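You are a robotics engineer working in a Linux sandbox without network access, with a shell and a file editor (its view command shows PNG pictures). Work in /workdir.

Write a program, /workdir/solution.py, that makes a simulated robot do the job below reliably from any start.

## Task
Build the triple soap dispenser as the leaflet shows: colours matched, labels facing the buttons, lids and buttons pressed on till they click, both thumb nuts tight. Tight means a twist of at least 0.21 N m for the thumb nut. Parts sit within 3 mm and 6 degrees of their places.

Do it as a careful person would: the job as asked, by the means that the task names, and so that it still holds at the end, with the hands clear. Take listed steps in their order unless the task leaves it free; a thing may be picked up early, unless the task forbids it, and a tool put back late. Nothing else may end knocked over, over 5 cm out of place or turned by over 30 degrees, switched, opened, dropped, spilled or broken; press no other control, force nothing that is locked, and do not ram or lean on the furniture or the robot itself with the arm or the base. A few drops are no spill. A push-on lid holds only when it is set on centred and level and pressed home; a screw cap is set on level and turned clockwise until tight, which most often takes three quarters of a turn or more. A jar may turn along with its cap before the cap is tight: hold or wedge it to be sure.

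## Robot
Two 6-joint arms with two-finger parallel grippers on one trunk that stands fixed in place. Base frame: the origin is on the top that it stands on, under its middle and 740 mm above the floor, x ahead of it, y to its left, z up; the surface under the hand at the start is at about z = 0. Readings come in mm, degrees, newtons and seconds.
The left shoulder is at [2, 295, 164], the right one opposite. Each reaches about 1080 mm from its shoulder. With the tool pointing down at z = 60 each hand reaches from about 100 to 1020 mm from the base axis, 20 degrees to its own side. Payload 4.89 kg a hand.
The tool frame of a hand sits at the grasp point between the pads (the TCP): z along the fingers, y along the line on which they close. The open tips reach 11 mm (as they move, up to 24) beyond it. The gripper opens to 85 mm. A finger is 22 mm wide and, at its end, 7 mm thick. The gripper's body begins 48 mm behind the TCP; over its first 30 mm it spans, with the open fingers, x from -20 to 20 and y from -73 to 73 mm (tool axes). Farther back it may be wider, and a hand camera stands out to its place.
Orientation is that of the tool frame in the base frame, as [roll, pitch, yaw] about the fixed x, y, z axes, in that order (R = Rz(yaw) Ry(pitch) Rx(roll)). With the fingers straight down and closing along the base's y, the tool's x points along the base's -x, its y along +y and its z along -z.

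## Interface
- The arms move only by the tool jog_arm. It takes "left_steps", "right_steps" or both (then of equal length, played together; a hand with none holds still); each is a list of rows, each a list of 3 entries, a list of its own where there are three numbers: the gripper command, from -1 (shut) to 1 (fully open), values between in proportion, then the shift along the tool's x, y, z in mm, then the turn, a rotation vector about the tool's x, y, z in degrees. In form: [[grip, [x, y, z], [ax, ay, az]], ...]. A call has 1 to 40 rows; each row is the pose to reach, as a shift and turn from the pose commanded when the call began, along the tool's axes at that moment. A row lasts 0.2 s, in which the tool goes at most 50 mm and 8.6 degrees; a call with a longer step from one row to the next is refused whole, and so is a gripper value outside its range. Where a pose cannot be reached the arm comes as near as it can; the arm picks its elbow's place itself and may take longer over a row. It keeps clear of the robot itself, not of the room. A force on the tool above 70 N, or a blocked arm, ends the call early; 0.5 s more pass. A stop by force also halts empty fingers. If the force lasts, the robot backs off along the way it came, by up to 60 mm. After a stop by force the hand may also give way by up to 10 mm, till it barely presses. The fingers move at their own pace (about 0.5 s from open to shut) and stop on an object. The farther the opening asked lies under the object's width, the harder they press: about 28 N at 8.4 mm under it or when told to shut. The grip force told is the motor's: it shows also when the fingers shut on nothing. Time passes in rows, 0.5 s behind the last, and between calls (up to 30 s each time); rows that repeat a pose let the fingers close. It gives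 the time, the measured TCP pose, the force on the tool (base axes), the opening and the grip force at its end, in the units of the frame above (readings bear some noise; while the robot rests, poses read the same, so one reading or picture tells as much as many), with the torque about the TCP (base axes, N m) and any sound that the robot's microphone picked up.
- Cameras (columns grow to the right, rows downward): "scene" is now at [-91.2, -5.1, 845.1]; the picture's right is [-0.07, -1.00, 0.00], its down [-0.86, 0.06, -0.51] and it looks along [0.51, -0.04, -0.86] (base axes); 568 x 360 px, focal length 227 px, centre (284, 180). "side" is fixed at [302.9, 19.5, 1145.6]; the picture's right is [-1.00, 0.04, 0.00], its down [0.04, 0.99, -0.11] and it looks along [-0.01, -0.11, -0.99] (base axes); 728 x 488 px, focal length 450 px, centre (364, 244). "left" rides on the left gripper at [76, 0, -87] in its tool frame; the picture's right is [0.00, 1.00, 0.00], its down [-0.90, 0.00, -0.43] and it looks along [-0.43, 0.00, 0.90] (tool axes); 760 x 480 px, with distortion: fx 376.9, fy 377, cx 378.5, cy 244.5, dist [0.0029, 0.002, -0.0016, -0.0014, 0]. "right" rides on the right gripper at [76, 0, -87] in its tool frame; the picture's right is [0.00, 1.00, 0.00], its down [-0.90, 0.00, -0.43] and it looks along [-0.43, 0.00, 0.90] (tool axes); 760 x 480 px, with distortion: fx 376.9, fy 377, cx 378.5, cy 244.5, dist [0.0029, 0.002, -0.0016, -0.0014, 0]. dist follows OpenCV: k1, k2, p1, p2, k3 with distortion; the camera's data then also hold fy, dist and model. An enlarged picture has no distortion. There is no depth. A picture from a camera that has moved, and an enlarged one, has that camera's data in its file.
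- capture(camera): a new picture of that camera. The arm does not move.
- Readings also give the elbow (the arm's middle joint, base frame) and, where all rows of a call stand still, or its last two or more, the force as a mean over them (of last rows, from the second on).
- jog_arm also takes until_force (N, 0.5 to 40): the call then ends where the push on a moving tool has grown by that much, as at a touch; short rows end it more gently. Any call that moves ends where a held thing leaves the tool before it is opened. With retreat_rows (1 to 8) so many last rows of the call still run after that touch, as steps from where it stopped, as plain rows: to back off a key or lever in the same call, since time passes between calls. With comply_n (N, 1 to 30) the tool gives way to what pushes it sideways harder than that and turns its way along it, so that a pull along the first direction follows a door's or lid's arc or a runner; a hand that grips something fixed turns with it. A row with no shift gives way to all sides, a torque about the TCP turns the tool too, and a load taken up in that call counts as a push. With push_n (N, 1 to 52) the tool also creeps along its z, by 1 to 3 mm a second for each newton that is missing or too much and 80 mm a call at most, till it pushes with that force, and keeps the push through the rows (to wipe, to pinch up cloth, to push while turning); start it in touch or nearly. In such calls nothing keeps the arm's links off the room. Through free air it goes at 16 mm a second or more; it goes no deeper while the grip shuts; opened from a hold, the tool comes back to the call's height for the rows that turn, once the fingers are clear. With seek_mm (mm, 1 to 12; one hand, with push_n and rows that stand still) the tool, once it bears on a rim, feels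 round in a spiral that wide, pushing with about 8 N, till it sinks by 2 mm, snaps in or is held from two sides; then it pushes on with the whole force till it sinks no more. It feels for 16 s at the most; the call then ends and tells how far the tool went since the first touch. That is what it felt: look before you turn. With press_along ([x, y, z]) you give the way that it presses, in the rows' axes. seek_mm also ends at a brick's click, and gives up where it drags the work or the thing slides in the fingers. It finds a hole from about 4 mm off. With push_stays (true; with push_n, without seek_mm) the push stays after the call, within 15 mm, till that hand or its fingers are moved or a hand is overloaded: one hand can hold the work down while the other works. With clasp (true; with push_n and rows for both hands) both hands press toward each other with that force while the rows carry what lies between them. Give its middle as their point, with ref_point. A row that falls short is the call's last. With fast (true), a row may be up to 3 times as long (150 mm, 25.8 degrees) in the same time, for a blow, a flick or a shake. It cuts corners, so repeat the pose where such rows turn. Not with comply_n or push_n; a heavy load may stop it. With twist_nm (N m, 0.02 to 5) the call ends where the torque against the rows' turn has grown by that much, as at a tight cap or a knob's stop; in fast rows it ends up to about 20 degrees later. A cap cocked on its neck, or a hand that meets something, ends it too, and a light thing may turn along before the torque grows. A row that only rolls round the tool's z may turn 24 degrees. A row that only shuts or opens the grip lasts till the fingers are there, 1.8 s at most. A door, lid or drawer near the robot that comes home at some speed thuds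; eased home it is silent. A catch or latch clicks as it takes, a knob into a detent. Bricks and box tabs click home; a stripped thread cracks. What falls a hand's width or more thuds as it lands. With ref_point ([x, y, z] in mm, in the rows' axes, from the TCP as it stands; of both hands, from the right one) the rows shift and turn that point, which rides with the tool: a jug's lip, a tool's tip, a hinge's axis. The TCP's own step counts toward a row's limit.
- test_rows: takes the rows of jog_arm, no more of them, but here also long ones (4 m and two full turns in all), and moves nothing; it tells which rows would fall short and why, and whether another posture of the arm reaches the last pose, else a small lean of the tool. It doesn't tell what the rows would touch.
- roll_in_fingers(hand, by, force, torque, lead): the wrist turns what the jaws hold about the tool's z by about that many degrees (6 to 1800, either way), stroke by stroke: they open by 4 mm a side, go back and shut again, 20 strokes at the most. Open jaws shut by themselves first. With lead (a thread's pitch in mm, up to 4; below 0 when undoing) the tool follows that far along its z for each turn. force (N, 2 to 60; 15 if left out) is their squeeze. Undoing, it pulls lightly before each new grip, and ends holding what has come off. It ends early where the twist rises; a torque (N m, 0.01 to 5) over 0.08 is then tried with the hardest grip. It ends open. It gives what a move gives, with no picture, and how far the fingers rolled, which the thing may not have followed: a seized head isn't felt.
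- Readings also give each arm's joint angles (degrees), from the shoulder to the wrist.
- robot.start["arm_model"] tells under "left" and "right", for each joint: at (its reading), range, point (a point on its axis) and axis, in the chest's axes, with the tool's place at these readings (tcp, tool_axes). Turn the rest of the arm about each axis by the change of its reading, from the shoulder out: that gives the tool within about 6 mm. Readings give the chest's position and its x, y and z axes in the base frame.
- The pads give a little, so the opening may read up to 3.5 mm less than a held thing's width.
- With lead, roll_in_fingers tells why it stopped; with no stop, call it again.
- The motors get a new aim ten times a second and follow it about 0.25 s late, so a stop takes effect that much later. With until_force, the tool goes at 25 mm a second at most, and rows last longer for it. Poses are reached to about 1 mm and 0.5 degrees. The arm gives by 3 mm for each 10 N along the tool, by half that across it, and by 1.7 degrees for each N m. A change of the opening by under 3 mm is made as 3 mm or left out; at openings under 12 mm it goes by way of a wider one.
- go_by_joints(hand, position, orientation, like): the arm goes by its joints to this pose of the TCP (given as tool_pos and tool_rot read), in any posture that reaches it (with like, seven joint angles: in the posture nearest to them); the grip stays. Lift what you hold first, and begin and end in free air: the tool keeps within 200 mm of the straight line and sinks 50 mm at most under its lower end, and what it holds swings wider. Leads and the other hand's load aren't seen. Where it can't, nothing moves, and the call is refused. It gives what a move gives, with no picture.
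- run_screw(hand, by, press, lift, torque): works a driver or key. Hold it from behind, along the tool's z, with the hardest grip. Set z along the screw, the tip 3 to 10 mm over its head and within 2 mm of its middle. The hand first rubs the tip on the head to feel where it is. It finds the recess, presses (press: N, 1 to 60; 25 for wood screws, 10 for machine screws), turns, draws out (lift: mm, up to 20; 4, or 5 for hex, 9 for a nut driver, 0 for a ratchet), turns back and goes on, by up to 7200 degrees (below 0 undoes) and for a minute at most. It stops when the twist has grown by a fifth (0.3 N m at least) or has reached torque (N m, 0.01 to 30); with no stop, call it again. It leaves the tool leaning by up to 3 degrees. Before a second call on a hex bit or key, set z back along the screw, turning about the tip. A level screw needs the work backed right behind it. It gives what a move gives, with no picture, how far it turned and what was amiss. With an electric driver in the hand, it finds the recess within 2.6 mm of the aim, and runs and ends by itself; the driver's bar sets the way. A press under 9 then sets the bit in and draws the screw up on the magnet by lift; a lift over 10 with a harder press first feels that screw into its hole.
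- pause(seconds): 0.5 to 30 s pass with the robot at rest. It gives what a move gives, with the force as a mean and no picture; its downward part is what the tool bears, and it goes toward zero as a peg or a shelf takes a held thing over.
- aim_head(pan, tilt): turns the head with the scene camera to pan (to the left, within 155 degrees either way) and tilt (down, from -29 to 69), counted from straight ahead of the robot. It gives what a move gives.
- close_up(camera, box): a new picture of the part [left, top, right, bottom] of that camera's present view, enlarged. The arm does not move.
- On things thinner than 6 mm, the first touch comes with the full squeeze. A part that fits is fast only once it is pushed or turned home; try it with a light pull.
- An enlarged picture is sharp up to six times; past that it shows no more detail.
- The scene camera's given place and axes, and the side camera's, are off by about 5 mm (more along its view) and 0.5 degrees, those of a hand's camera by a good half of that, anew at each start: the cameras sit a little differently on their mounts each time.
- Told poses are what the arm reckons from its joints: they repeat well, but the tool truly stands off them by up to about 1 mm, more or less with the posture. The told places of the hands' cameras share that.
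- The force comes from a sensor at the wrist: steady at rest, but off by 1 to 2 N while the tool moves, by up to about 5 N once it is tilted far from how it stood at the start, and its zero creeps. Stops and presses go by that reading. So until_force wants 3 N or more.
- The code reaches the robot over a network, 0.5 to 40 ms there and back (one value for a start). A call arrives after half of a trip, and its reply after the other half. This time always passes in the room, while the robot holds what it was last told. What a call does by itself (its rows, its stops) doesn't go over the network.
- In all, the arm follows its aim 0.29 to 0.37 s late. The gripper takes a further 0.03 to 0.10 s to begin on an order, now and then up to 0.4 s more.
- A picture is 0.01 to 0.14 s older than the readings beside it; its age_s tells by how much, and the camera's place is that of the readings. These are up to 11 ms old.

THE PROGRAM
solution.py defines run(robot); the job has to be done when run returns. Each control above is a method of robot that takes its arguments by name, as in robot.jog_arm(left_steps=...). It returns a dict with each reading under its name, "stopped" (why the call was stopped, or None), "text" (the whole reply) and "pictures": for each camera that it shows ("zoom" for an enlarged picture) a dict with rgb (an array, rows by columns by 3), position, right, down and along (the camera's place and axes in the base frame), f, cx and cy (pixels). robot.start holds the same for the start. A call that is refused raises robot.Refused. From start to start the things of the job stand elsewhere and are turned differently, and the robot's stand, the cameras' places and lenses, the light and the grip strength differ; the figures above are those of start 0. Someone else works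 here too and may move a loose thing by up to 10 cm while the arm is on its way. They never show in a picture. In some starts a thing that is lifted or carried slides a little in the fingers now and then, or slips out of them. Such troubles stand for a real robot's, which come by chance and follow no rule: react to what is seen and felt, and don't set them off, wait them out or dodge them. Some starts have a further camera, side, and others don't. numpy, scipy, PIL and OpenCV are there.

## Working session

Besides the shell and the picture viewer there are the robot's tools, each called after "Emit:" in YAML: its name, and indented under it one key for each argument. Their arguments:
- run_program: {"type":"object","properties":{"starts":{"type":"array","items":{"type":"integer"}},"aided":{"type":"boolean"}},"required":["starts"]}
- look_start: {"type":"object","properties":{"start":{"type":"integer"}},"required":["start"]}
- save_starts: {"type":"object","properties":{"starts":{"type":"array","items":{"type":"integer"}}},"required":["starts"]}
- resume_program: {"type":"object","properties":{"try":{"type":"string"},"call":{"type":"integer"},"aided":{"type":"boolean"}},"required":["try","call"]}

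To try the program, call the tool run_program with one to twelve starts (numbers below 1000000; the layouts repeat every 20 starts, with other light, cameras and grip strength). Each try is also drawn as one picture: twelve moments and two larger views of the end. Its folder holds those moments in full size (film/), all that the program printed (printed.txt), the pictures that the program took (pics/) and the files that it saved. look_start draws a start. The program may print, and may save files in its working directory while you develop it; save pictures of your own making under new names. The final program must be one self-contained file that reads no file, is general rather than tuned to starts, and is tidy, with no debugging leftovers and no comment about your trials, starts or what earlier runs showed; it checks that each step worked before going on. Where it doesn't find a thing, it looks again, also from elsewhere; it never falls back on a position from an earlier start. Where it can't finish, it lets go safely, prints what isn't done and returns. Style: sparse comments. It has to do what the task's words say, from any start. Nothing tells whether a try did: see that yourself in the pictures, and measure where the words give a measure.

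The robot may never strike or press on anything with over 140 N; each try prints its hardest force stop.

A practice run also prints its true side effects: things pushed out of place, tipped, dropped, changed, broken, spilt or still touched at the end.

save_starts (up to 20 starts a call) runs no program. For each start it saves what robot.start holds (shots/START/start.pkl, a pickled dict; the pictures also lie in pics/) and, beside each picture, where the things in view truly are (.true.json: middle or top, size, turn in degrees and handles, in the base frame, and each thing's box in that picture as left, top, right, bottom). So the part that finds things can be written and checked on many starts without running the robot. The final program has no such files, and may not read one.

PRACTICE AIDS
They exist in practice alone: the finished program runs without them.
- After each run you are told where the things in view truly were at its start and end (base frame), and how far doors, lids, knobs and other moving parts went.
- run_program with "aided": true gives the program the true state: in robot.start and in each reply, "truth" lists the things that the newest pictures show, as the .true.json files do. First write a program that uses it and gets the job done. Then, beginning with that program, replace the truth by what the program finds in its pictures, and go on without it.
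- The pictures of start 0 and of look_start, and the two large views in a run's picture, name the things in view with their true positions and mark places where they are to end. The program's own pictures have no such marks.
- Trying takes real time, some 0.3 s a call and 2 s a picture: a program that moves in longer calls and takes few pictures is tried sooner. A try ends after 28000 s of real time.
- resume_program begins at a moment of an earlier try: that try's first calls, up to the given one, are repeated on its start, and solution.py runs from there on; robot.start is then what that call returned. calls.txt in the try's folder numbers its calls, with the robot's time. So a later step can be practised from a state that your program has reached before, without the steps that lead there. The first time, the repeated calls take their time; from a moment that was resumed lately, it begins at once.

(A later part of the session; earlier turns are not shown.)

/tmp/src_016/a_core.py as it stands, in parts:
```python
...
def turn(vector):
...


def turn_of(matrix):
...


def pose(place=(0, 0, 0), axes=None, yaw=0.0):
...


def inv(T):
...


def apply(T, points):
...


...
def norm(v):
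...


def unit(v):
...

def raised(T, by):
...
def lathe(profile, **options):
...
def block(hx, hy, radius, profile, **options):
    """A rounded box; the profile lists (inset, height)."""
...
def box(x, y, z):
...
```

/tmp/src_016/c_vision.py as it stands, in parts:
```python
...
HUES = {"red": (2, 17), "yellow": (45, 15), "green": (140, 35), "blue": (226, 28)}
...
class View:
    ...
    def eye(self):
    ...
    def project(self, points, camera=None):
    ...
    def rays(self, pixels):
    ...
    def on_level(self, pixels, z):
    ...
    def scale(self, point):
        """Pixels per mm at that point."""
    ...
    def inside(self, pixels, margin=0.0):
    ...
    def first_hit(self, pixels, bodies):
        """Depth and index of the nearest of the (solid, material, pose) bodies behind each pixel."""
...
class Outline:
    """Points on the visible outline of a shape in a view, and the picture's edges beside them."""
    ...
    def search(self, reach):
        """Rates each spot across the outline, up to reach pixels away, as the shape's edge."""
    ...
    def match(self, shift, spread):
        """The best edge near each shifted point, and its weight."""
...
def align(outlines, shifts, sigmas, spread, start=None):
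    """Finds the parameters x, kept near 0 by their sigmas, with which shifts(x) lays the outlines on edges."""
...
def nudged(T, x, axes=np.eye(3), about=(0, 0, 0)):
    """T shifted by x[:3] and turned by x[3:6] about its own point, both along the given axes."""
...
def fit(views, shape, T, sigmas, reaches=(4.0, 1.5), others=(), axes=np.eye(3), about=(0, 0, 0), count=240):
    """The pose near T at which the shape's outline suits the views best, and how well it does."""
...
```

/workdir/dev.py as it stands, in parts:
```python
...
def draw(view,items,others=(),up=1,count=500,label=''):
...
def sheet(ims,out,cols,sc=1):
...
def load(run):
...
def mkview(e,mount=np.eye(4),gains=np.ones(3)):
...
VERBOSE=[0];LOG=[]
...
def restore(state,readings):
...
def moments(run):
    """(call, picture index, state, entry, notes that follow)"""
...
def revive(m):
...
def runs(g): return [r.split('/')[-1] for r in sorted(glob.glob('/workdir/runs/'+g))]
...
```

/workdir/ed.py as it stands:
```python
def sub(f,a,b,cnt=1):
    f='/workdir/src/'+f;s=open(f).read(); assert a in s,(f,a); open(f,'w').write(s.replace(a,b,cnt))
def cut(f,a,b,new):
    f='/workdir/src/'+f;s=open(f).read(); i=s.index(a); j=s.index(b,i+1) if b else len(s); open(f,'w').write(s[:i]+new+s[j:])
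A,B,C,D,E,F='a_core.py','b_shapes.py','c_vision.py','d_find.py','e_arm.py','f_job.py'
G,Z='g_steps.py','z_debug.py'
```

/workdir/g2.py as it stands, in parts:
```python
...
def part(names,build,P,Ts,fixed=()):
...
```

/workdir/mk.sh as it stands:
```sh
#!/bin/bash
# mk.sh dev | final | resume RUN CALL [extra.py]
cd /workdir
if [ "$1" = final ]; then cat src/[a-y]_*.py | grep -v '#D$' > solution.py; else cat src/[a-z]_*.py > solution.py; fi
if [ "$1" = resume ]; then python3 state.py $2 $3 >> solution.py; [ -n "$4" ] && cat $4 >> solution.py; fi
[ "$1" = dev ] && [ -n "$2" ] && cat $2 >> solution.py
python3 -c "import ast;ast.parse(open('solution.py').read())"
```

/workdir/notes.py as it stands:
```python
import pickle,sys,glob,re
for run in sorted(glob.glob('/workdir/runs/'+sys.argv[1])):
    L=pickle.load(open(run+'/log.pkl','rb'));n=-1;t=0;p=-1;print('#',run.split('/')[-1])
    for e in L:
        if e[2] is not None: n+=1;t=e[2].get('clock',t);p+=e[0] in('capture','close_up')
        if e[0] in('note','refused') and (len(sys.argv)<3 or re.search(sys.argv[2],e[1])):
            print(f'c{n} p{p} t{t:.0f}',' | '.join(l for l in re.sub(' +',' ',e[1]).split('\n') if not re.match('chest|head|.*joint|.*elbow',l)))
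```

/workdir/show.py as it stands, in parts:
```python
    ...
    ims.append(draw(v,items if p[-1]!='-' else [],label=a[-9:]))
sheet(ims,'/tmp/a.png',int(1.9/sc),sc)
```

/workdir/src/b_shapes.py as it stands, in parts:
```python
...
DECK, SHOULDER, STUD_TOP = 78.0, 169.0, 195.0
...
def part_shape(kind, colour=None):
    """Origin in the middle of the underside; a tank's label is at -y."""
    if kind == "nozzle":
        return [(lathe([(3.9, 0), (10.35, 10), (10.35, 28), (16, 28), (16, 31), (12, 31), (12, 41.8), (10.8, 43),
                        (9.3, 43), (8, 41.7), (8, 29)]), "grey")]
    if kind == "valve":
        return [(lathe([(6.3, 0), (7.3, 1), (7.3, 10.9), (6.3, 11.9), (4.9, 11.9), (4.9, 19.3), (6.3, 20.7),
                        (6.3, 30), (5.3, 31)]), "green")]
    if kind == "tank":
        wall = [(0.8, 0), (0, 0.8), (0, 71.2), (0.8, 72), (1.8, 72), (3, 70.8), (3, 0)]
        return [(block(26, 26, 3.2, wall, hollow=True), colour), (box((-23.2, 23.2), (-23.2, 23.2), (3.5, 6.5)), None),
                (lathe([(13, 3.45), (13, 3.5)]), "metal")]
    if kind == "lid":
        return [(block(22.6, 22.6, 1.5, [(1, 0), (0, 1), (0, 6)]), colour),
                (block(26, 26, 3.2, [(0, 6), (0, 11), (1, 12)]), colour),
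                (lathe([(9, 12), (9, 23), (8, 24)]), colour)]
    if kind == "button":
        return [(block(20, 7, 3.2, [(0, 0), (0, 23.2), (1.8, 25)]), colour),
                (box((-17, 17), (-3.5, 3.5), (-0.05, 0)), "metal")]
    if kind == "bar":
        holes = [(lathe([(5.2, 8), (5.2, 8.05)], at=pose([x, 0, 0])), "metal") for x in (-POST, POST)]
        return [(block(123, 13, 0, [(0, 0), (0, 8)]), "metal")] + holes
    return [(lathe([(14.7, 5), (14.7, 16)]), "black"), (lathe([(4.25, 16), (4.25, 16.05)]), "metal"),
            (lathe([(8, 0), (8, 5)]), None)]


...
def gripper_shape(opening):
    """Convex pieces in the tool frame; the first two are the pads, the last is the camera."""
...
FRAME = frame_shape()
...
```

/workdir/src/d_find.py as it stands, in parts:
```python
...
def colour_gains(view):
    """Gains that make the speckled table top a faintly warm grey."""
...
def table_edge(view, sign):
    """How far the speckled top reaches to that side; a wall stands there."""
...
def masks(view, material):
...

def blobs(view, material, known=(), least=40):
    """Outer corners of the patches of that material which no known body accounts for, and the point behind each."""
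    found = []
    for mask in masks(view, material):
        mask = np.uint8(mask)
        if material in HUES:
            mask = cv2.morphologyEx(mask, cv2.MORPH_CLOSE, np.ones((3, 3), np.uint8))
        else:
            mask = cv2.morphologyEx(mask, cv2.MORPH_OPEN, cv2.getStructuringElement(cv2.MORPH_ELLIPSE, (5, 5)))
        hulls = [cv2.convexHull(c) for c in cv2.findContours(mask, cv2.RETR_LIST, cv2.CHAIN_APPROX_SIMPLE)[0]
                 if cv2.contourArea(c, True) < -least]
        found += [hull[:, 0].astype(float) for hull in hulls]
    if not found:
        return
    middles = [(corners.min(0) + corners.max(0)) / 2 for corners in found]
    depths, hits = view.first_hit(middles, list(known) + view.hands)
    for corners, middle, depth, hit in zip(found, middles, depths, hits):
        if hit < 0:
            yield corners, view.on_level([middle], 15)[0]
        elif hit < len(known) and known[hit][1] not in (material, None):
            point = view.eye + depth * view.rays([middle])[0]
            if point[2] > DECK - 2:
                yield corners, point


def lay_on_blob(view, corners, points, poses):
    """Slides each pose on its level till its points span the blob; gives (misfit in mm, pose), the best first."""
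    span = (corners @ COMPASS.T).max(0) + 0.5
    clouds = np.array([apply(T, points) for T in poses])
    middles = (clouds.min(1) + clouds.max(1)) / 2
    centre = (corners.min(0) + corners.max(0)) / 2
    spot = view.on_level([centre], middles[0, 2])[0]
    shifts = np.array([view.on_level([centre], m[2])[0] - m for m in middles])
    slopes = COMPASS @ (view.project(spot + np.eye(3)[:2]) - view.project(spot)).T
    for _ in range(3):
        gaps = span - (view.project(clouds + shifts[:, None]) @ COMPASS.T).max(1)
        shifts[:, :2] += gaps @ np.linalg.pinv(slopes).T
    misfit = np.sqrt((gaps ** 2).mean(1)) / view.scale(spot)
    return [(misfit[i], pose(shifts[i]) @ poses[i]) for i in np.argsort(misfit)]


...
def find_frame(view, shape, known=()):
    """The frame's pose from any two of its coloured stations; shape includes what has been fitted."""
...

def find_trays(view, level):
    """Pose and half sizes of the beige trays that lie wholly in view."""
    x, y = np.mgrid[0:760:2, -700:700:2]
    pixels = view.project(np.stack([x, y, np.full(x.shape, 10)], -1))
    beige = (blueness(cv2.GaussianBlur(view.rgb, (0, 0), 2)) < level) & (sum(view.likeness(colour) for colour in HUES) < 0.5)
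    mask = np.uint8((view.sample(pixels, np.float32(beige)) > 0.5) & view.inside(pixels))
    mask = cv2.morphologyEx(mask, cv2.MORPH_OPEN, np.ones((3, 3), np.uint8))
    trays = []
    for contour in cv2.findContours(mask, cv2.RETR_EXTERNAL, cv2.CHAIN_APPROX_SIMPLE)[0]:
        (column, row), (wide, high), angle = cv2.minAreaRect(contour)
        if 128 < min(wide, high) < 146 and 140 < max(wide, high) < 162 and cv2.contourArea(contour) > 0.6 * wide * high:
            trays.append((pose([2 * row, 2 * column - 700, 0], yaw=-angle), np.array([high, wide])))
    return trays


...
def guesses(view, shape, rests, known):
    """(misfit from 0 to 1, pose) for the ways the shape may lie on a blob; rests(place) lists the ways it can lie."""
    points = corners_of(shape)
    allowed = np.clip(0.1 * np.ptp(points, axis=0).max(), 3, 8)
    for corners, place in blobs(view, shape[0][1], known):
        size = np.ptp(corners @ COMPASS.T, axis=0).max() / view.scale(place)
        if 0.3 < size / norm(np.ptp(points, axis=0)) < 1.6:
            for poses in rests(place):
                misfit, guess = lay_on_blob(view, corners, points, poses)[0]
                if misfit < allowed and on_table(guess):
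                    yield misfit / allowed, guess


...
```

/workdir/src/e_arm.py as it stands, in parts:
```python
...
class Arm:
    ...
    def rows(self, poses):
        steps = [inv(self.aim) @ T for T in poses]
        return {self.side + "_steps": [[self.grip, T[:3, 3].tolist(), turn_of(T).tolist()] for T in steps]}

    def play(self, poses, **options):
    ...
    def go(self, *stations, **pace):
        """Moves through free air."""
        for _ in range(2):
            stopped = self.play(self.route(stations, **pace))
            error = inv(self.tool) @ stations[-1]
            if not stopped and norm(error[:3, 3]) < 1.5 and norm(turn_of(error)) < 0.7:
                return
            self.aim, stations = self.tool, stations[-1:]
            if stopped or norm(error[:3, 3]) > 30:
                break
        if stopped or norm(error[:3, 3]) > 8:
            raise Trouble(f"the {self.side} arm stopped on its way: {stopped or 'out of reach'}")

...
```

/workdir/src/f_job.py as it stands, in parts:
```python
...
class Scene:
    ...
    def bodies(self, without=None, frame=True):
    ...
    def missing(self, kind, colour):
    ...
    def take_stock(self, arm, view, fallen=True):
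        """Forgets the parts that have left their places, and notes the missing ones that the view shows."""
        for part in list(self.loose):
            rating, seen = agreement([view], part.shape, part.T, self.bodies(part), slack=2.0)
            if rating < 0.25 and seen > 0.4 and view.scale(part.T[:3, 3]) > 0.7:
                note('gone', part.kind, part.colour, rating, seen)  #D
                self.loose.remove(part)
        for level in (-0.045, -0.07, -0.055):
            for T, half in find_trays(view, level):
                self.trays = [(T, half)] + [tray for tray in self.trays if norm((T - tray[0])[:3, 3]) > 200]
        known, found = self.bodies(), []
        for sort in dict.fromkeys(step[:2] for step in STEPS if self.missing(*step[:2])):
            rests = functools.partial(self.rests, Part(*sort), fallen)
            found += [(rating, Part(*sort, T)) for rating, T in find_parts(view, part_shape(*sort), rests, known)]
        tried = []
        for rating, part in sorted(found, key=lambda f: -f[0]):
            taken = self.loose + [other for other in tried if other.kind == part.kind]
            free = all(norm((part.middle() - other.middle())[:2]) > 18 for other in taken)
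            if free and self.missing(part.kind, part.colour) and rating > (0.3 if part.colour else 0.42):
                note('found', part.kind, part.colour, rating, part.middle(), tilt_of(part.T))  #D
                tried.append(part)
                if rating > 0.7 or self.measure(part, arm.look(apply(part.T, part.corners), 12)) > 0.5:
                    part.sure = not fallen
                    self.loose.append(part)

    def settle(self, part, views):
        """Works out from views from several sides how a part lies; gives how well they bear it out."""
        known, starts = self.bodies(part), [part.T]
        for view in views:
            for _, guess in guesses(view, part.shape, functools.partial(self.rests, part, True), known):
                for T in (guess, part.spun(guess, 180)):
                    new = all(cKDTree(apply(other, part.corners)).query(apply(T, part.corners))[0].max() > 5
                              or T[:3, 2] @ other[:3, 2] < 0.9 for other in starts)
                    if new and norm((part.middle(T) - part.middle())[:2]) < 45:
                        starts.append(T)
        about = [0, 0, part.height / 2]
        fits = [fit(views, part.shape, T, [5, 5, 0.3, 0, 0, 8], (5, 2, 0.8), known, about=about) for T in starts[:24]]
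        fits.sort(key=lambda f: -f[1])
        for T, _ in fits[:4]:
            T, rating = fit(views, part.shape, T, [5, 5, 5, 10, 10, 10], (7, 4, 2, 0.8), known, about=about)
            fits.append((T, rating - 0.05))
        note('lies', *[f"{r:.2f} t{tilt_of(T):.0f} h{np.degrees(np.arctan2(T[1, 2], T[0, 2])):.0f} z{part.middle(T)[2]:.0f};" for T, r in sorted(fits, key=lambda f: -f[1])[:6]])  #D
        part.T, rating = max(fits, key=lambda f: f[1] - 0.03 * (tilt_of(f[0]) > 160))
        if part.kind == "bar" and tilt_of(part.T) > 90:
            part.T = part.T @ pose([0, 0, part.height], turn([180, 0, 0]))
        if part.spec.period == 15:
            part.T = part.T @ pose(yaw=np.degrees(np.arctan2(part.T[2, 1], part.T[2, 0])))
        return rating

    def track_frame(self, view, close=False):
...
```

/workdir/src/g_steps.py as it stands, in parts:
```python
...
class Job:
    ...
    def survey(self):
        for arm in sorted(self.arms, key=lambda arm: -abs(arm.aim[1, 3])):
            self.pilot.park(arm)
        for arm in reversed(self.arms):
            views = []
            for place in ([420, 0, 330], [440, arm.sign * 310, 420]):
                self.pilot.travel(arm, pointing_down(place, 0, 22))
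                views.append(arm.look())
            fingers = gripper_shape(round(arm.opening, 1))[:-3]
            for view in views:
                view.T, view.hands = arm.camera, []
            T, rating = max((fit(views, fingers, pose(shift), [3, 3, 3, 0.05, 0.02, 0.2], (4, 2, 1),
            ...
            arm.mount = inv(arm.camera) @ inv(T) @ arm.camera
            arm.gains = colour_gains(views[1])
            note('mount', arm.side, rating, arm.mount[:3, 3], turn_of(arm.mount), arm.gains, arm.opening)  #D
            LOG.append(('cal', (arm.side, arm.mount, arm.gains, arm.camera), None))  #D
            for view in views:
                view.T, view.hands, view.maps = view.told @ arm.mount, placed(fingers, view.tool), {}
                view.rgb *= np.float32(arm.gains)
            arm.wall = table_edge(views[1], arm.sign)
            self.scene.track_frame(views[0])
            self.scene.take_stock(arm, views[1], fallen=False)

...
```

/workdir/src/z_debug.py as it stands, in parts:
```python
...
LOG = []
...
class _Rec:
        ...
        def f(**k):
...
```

```bash
cd /workdir && python3 notes.py '018*' '^found|^gone' | awk '/^#/{print;n=0} !/^#/{split($1,a,"c"); if(a[2]>21 && n++<14)print}' | cut -c1-110; python3 notes.py '018*10[48]' '^found|^gone|^seen' | awk '/^#/{print} !/^#/{split($1,a,"c"); if(a[2]<=19)print}' | cut -c1-90
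```

```text
# 018_start101
c25 p10 t58 found tank blue 0.63 [473.73 409.25 39.93] 0.00
c299 p63 t461 found tank red 0.71 [464.44 237.47 39.86] 0.00
# 018_start104
c22 p7 t59 found tank blue 0.62 [454.45 353.21 39.58] 0.00
c317 p66 t504 found tank blue 0.52 [454.67 353.45 39.96] 0.00
c322 p68 t514 found button red 0.86 [ 323.62 -359.12 16.38] 0.00
c326 p69 t524 found tank blue 0.88 [454.21 352.19 38.85] 0.00
c345 p73 t564 found tank blue 0.83 [453.67 353.95 39.53] 0.00
c373 p79 t620 found tank blue 0.60 [453.94 354.06 39.77] 0.00
c397 p85 t666 gone lid blue 0.21 0.42
c397 p85 t666 found lid blue 0.87 [ 404.53 -102.08 105.97] 0.00
c409 p88 t700 gone lid blue 0.17 0.43
c409 p88 t700 found lid blue 0.95 [ 411.57 -111.57 119.3 ] 180.00
c417 p90 t730 gone lid blue 0.03 0.47
c417 p90 t730 found lid blue 0.76 [ 397.41 -368.65 15.25] 0.00
c421 p91 t744 found tank blue 0.54 [454.89 356.96 39.43] 0.00
c444 p97 t792 found tank blue 0.77 [453.53 354.15 39.78] 0.00
# 018_start107
c250 p53 t420 found tank yellow 0.96 [341.8 278.3 40.04] 0.00
c307 p66 t508 found tank red 0.92 [400.83 209.64 40.14] 0.00
c362 p78 t590 found tank blue 0.69 [391.26 381.73 39.99] 0.00
# 018_start108
c23 p8 t61 gone lid red 0.11 0.43
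c23 p8 t61 found tank blue 0.67 [454.53 340.04 40.01] 0.00
c24 p9 t61 found lid red 0.66 [343.25 -11.91 104.18] 90.00
# 018_start109
c50 p14 t106 found tank blue 0.61 [469.6 351.2 39.81] 0.00
# 018_start111
c22 p7 t58 found tank blue 0.63 [421.6 394.47 40.34] 0.00
c297 p61 t475 found tank red 0.78 [444.44 224.56 40.07] 0.00
# 018_start104
c8 p1 t18 found lid blue 0.94 [ 399.61 -372.16 15.66] 0.00
c8 p1 t18 found lid yellow 0.93 [ 385.07 -456.8 15.65] 0.00
c8 p1 t18 found bar None 0.92 [ 473.43 -384.89 16.77] 0.00
c8 p1 t18 found lid red 0.89 [ 413.97 -287.38 15.99] 0.00
c8 p1 t18 found button red 0.89 [440.39 176.24 16.53] 0.00
c8 p1 t18 found button blue 0.81 [ 338.1 -274.63 16.47] 0.00
c8 p1 t18 found nut None 0.79 [ 269.44 -304.16 12.24] 0.00
c8 p1 t18 found nut None 0.79 [ 254.37 -392.85 12.14] 0.00
c8 p1 t18 found button yellow 0.78 [ 309.15 -443.57 16.21] 0.00
c15 p3 t43 gone button red 0.02 0.51
c15 p3 t43 found valve None 0.95 [258.53 300.67 19.41] 0.00
c15 p3 t43 found valve None 0.94 [273.68 384.77 19.42] 0.00
c15 p3 t43 found valve None 0.92 [243.19 216.39 19.34] 0.00
c15 p3 t43 found tank red 0.87 [424.48 182.94 39.93] 0.00
c15 p3 t43 found nozzle None 0.75 [326.01 200.84 25.54] 0.00
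c15 p3 t43 found nozzle None 0.74 [356.43 370.36 25.47] 0.00
c15 p3 t43 found nozzle None 0.67 [341.32 285.7 25.46] 0.00
c16 p4 t43 seen nozzle None 0.78 [341.33 285.72 3.96] -0.33 moved [ 0.01 0.02 -0.01]
c16 p4 t43 found tank yellow 0.61 [439.67 267.8 39.8 ] 0.00
c17 p5 t43 seen tank yellow 0.73 [439.56 268.18 3.79] 79.83 moved [-0.1 0.39 -0. ]
c17 p5 t43 found tank blue 0.52 [454.8 353.11 39.97] 0.00
c18 p6 t43 seen tank blue 0.48 [454.61 352.85 3.94] 79.89 moved [-0.19 -0.27 -0.03]
# 018_start108
c8 p1 t19 found lid yellow 0.94 [ 394.69 -383.38 15.56] 0.00
c8 p1 t19 found bar None 0.93 [ 463.88 -292.45 17.15] 0.00
c8 p1 t19 found lid blue 0.93 [ 388.98 -297.45 15.88] 0.00
c8 p1 t19 found button red 0.85 [ 312.04 -302.68 16.58] 0.00
c8 p1 t19 found nut None 0.83 [ 252.31 -351.88 12.28] 0.00
c8 p1 t19 found button yellow 0.77 [ 317.96 -388.41 16.4 ] 0.00
c8 p1 t19 found lid red 0.75 [ 383.05 -211.07 15.98] 0.00
c8 p1 t19 found nut None 0.74 [ 245.94 -261.87 12.31] 0.00
c8 p1 t19 found button blue 0.73 [ 306.08 -216.48 16.5 ] 0.00
c8 p1 t19 found nozzle None 0.46 [ 548.94 -232.08 25.5 ] 0.00
c9 p2 t19 seen nozzle None 0.37 [ 548.59 -231.48 3.99] -0.04 moved [-0.35 0.6 -0. ]
c16 p4 t44 found valve None 0.95 [263.06 268.3 19.43] 0.00
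c16 p4 t44 found valve None 0.94 [256.11 182.48 19.37] 0.00
c16 p4 t44 found valve None 0.93 [269.98 353.72 19.42] 0.00
c16 p4 t44 found tank red 0.82 [440.91 167.26 39.84] 0.00
c16 p4 t44 found nozzle None 0.76 [340.57 175.42 25.56] 0.00
c16 p4 t44 found nozzle None 0.76 [354.04 347.42 25.43] 0.00
c16 p4 t44 found nozzle None 0.66 [347.28 261.45 25.54] 0.00
c17 p5 t44 seen nozzle None 0.83 [347.32 261.49 4.07] -0.33 moved [0.04 0.04 0.03]
c17 p5 t44 found tank yellow 0.63 [447.51 253.31 39.85] 0.00
c18 p6 t44 seen tank yellow 0.74 [447.25 253.68 3.88] -4.52 moved [-0.26 0.36 0.03]
c18 p6 t44 found tank blue 0.50 [454.2 339.88 39.93] 0.00
c19 p7 t44 seen tank blue 0.49 [453.96 339.66 3.89] -4.43 moved [-0.23 -0.22 -0.04]
```

```bash
cd /workdir && cat >> dev.py <<'E'
def at(run,c):
    L,P=load(run);n=-1
    for e in L:
        if e[2] is not None: n+=1;r=e[2]
        if n<=c and e[0]=='state': S,R=e[1],r
    return restore(S,R),L
E
cat > t1.py <<'E'
from dev import *
import re,collections
L,P=load('018_start109')
e=[e for e in L if e[2] is not None][-1];print(e[2]['text']);print(np.array([np.r_[r[1],r[2]] for r in e[1]['right_steps']])[::2].round())
C=collections.Counter()
for run in runs('018*'):
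    for e in load(run)[0]:
        if e[0]=='jog_arm':
            for l in e[2]['text'].split('\n'):
                if not re.match('clock|left_|right_|chest|head',l): C[re.sub(r'[-\d.]+','#',l)[:200]]+=1
print(C.most_common(12))
E
python3 t1.py
```

```text
clock: 1384.7
left_tool_pos: [399.8, 310.1, 600.0]
left_tool_rot: [180.0, -0.1, 179.9]
left_contact_force: [0.0, -1.7, -0.6]
left_ft_torque: [0.27, 0.01, -0.01]
left_opening: 60.1
left_grasp_force: 0.1
left_joint angles: [-4.1, -8.6, 0.0, 57.4, 48.7, 90.0, -4.1]
left_elbow: [-3.1, 408.8, 583.8]
right_tool_pos: [436.4, -315.1, 600.7]
right_tool_rot: [179.9, 0.2, -173.8]
right_contact_force: [1.1, 0.2, 0.0]
right_ft_torque: [-0.05, 0.14, 0.0]
right_opening: 39.3
right_grasp_force: 0.1
right_joint angles: [-4.6, -4.3, 0.0, 53.8, 49.6, 89.9, -10.8]
right_elbow: [29.1, -410.1, 588.1]
right joints allow a turn about the tool's z of: [180.0, -160.0]
chest position: [0.1, -0.1, 164.1]
chest axes: [[1.0, 0.0, 0.0], [0.0, 1.0, 0.0], [0.0, 0.0, 1.0]]
[[  -0.    0.   -9.    0.    0.   -0.]
 [  -0.    0.  -41.    0.    0.   -0.]
 [  24.   25.  -50.    0.    0.   11.]
 [  57.   59.  -62.    0.    0.   27.]
 [  89.   91.  -74.    0.    0.   43.]
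 [ 120.  123.  -86.    0.    0.   59.]
 [ 149.  154.  -97.    0.   -0.   75.]
 [ 178.  183. -108.    0.   -0.   91.]
 [ 205.  211. -118.    0.   -0.  106.]
 [ 232.  239. -128.    0.   -0.  122.]
 [ 237.  244. -144.    0.   -0.  126.]
 [ 237.  244. -212.    0.   -0.  126.]
 [ 237.  244. -280.    0.   -0.  126.]
 [ 237.  244. -348.    0.   -0.  126.]
 [ 237.  245. -395.    0.   -0.  126.]]
[("left joints allow a turn about the tool's z of: [#, #]", 1704), ("right joints allow a turn about the tool's z of: [#, #]", 944), ("stopped in row # (left hand): the force on the tool changed by as much as was asked; the commanded pose now lies on the row's line, as far along as the tool got", 91), ("stopped in row # (right hand): the force on the tool changed by as much as was asked; the commanded pose now lies on the row's line, as far along as the tool got", 31), ('heard: snap', 12), ('stopped in row # (right hand): the torque grew by the amount asked; the commanded pose is now the measured one', 4)]
```

```bash
cd /workdir && cat > t1.py <<'E'
from ed import *
sub(E,'''        steps = [inv(self.aim) @ T for T in poses]
        return {self.side + "_steps": [[self.grip, T[:3, 3].tolist(), turn_of(T).tolist()] for T in steps]}
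''','''        rows, spin = [], np.zeros(3)
        for T in inv(self.aim) @ poses:
            spin = min(turn_of(T), turn_of(T) - 360 * unit(turn_of(T)), key=lambda v: norm(v - spin))
            rows.append([self.grip, T[:3, 3].tolist(), spin.tolist()])
        return {self.side + "_steps": rows}
''')
sub(E,'''        """Moves through free air."""
''','''        """Moves through free air."""
        if norm(turn_of(inv(self.tool) @ self.aim)) > 1:
            self.aim = self.tool
''')
sub(B,'''        wall = [(0.8, 0), (0, 0.8), (0, 71.2), (0.8, 72), (1.8, 72), (3, 70.8), (3, 0)]
        return [(block(26, 26, 3.2, wall, hollow=True), colour), (box((-23.2, 23.2), (-23.2, 23.2), (3.5, 6.5)), None),
                (lathe([(13, 3.45), (13, 3.5)]), "metal")]
''','''        cup = [(3, 3.5), (3, 0), (0.8, 0), (0, 0.8), (0, 71.2), (0.8, 72), (1.8, 72), (3, 70.8), (3, 6.5)]
        return [(block(26, 26, 3.2, cup), colour), (lathe([(13, 3.45), (13, 3.5)]), "metal")]
''')
cut(D,'def blobs(','def lay_on_blob','''def cover(view, bodies, margin=4.0):
    """The pixels on and around these bodies."""
    mask = np.zeros(view.rgb.shape[:2], np.uint8)
    for solid, _, T in bodies:
        points = apply(T, solid.points)
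        hull = cv2.convexHull(np.int32(np.clip(view.project(points), -9000, 9000)))
        cv2.polylines(cv2.fillConvexPoly(mask, hull, 1), [hull], True, 1, min(int(2 * margin * view.scale(points.mean(0))) + 1, 99))
    return mask > 0


def blobs(view, material, known=(), least=40):
    """Outer corners of the patches of that material which no known body accounts for, and the point behind each."""
    covered, found = cover(view, [body for body in known if body[1] == material]), []
    for mask in masks(view, material):
        mask = np.uint8(mask)
        if material in HUES:
            mask = cv2.morphologyEx(mask, cv2.MORPH_CLOSE, np.ones((3, 3), np.uint8))
        else:
            mask = cv2.morphologyEx(mask, cv2.MORPH_OPEN, cv2.getStructuringElement(cv2.MORPH_ELLIPSE, (5, 5)))
        hulls = [cv2.convexHull(c)[:, 0] for c in cv2.findContours(mask, cv2.RETR_LIST, cv2.CHAIN_APPROX_SIMPLE)[0]
                 if cv2.contourArea(c, True) < -least]
        found += [hull.astype(float) for hull in hulls if not covered[hull[:, 1], hull[:, 0]].all()]
    if not found:
        return
    middles = [(corners.min(0) + corners.max(0)) / 2 for corners in found]
    depths, hits = view.first_hit(middles, list(known) + view.hands)
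    for corners, middle, depth, hit in zip(found, middles, depths, hits):
        if hit < 0:
            yield corners, view.on_level([middle], 15)[0]
        elif hit < len(known) and known[hit][1] not in (material, None):
            point = view.eye + depth * view.rays([middle])[0]
            if point[2] > DECK - 2:
                yield corners, point


''')
sub(D,'''        if 0.3 < size / norm(np.ptp(points, axis=0)) < 1.6:''','''        if 0.3 < size / norm(np.ptp(points, axis=0)) < 1.6 and view.inside(corners, 2).all():''')
sub(F,'''seen > 0.4 and view.scale(part.T[:3, 3]) > 0.7:''','''seen > 0.4 and norm((part.middle() - view.eye)[:2]) < 250:''')
cut(G,'''            fingers = gripper_shape(round(arm.opening, 1))[:-3]
            for view in views:
                view.T, view.hands = arm.camera''','''            self.scene.take_stock(arm, views[1], fallen=False)''','''            arm.gains = colour_gains(views[1])
            for view in views:
                view.rgb *= np.float32(arm.gains)
            arm.mount = calibrate(views, gripper_shape(round(arm.opening, 1))[:-3])
            note('mount', arm.side, arm.mount[:3, 3], turn_of(arm.mount), arm.gains, arm.opening)  #D
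            LOG.append(('cal', (arm.side, arm.mount, arm.gains, arm.camera), None))  #D
            arm.wall = table_edge(views[1], arm.sign)
            self.scene.track_frame(views[0])
''')
sub(D,'''def find_trays(''','''def calibrate(views, fingers):
    """Finds where the hand camera sits from the fingers and the level frame, and corrects the views."""
    camera = inv(views[0].tool) @ views[0].told
    in_tool = [copy.copy(view) for view in views]

    def mounted(mount):
        for view, twin in zip(views, in_tool):
            view.T, twin.T, twin.hands = view.told @ mount, camera @ mount, []
        return mount

    mounted(np.eye(4))
    fits = [fit(in_tool, fingers, pose(shift), [3, 3, 3, 0.05, 0.02, 0.2], (4, 2, 1), about=camera[:3, 3], count=500)
            for shift in itertools.product((-6, -2, 2, 6), (-6, -2, 2, 6), (-8, 0, 8))]
    mount = mounted(inv(camera) @ inv(max(fits, key=lambda f: f[1])[0]) @ camera)
    frame = find_frame(views[0], FRAME)
    for reach in () if frame is None else (3, 2, 2):
        outlines = [Outline(twin, fingers, np.eye(4), count=500) for twin in in_tool]
        outlines = [o.search(reach) for o in outlines + [Outline(views[0], FRAME, raised(frame, -frame[2, 3]), count=2400)]]

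        def shifts(x):
            poses = [np.eye(4)] * len(views) + [nudged(raised(frame, -frame[2, 3]), x[6:])]
            return [o.shift(T, o.view.T @ pose(x[:3], turn(x[3:6]))) for o, T in zip(outlines, poses)]

        x = align(outlines, shifts, [9, 9, 9, 1.5, 1.5, 0.2, 9, 9, 2, 0, 0, 2], 1.5)
        mount, frame = mounted(mount @ pose(x[:3], turn(x[3:6]))), nudged(frame, x[6:])
    return mount


def find_trays(''')
sub(F,'''        note('lies', ''','''        fits = [(T, np.mean([fit([view], part.shape, T, [1.5, 1.5, 0, 0, 0, 0], (3, 0.8), known)[1] for view in views]) - doubt)
                for T, doubt in fits]
        note('lies', ''')
sub(F,'''        fits.sort(key=lambda f: -f[1])
        for T, _ in fits[:4]:
            T, rating = fit(views, part.shape, T, [5, 5, 5, 10, 10, 10], (7, 4, 2, 0.8), known, about=about)
            fits.append((T, rating - 0.05))
''','''        best = [T for T, _ in sorted(fits, key=lambda f: -f[1])[:5]]
        fits = [(T, 0.0) for T in best] + [
            (fit(views, part.shape, T, [5, 5, 5, 10, 10, 10], (7, 4, 2, 0.8), known, about=about)[0], 0.05) for T in best]
''')
E
python3 t1.py && cat > b_survey.py <<'E'
from dev import *
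class FA:
    holding=None
    def look(s,*a): return s.v
ims=[]
for run in sum((runs(g) for g in sys.argv[1:]),[]):
    L,P=load(run);cal={e[1][0]:e[1][1:] for e in L if e[0]=='cal'};fa=FA();sc=Scene([fa]);out=[]
    def note(*a):
        if a[0]=='found' and (a[3]<.72 or a[1:3]==('tank','blue')): out.append(f'{a[1]}-{a[2]}:{a[3]:.2f}'.replace('-None',''))
    for side in('right','left'):
        es=[e for e in P if e[0]=='capture' and e[1]['camera']==side][:2];m,g,cam=cal[side]
        views=[mkview(e,m,g) for e in es]
        for v in views: v.tool=v.told@inv(cam)
        sc.track_frame(views[0]);fa.v=views[1];sc.take_stock(fa,views[1],False)
    print(run[-3:],len(sc.loose),' '.join(out))
    for p in sc.loose:
        if (p.kind,p.colour)==('tank','blue'):
            c=views[1].project(p.middle());im=draw(views[1],[(p.shape,p.T)],up=3,count=200);x,y=np.int32((views[1].size-c)*3);ims.append(im[max(y-150,0):y+150,max(x-150,0):x+150])
sheet(ims,'/tmp/a.png',5,1)
E
python3 b_survey.py '018*' '016_start1[01][0236]'
```

```text
101 18 
104 18 
107 18 
108 18 
109 18 
111 18 
102 18 
103 18 
106 18 
110 18 
```

View /tmp/a.png

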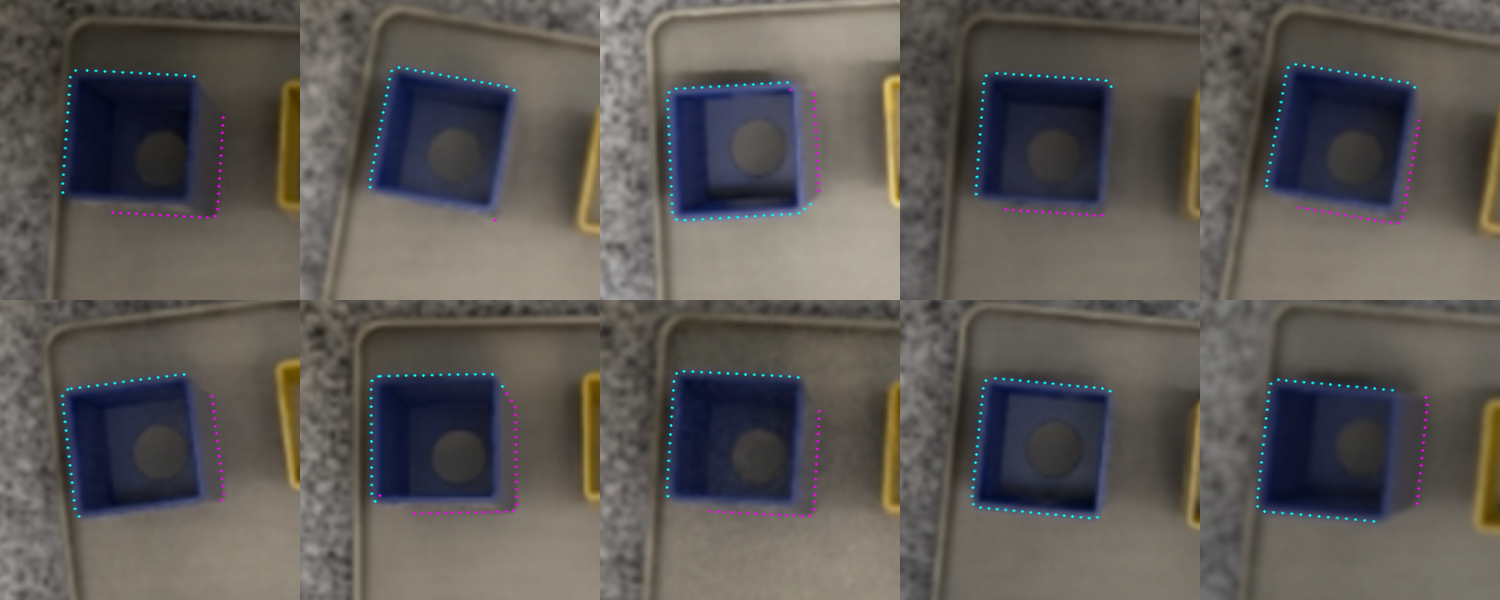

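```bash
cd /workdir && cat > t1.py <<'E'
from ed import *
sub(F,'''            if free and self.missing(part.kind, part.colour) and rating > (0.3 if part.colour else 0.42):''','''            least = 0.4 if part.colour else 0.5
            if free and self.missing(part.kind, part.colour) and rating > least - 0.08:''')
sub(F,'''part.corners), 12)) > 0.5:''','''part.corners), 12)) > least:''')
E
python3 t1.py; cat > t2.py <<'E'
from dev import *
VERBOSE[0]=1
L,P=load('018_start104');cal={e[1][0]:e[1][1:] for e in L if e[0]=='cal'}
es=[e for e in P if e[0]=='capture' and e[1]['camera']=='left'][:2];m,g,cam=cal['left']
views=[mkview(e,np.eye(4),g) for e in es]
for v in views: v.tool=v.told@inv(cam)
t=time.time();M=calibrate(views,gripper_shape(85.0)[:-3]);print(M[:3,3],turn_of(M),time.time()-t)
ms=moments('018_start104')
for mount in (m,M):
    vs=[]
    for k in (63,64,65):
        job,arm,v=revive(ms[k]);v.T=v.told@mount;vs.append(v)
    p=[p for p in job.scene.loose if p.kind=='tank'][0];t=time.time();job.scene.settle(p,vs);print(p.middle(),time.time()-t)
for run,k in (('018_start104',85),('018_start104',88),('018_start108',8)):
    job,arm,v=revive(moments(run)[k]);arm.look=lambda *a:v;job.scene.loose=[p for p in job.scene.loose if p.kind!='lid'];job.scene.take_stock(arm,v)
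E
python3 t2.py; ./mk.sh dev
```

```text
[ 5.02  0.35 -4.26] [0.45 0.33 0.03] 4.955480098724365
lies 0.84 t0 h0 z40; 0.84 t0 h0 z40; 0.72 t180 h80 z40; 0.72 t180 h80 z40; 0.72 t180 h80 z40; 0.45 t2 h-54 z42;
[450.79 356.23  39.98] 4.902918577194214
lies 0.82 t0 h0 z40; 0.81 t0 h0 z40; 0.72 t180 h80 z40; 0.72 t180 h80 z40; 0.68 t1 h-7 z40; 0.68 t1 h-10 z40;
[452.71 355.74  39.89] 5.448535680770874
found lid red 0.92 [ 413.8  -284.73   15.64] 0.0
found tank blue 0.69 [454.54 340.03  40.03] 0.0
seen tank blue 0.78 [454.51 340.     4.05] -4.71 moved [-0.04 -0.03  0.02]
```

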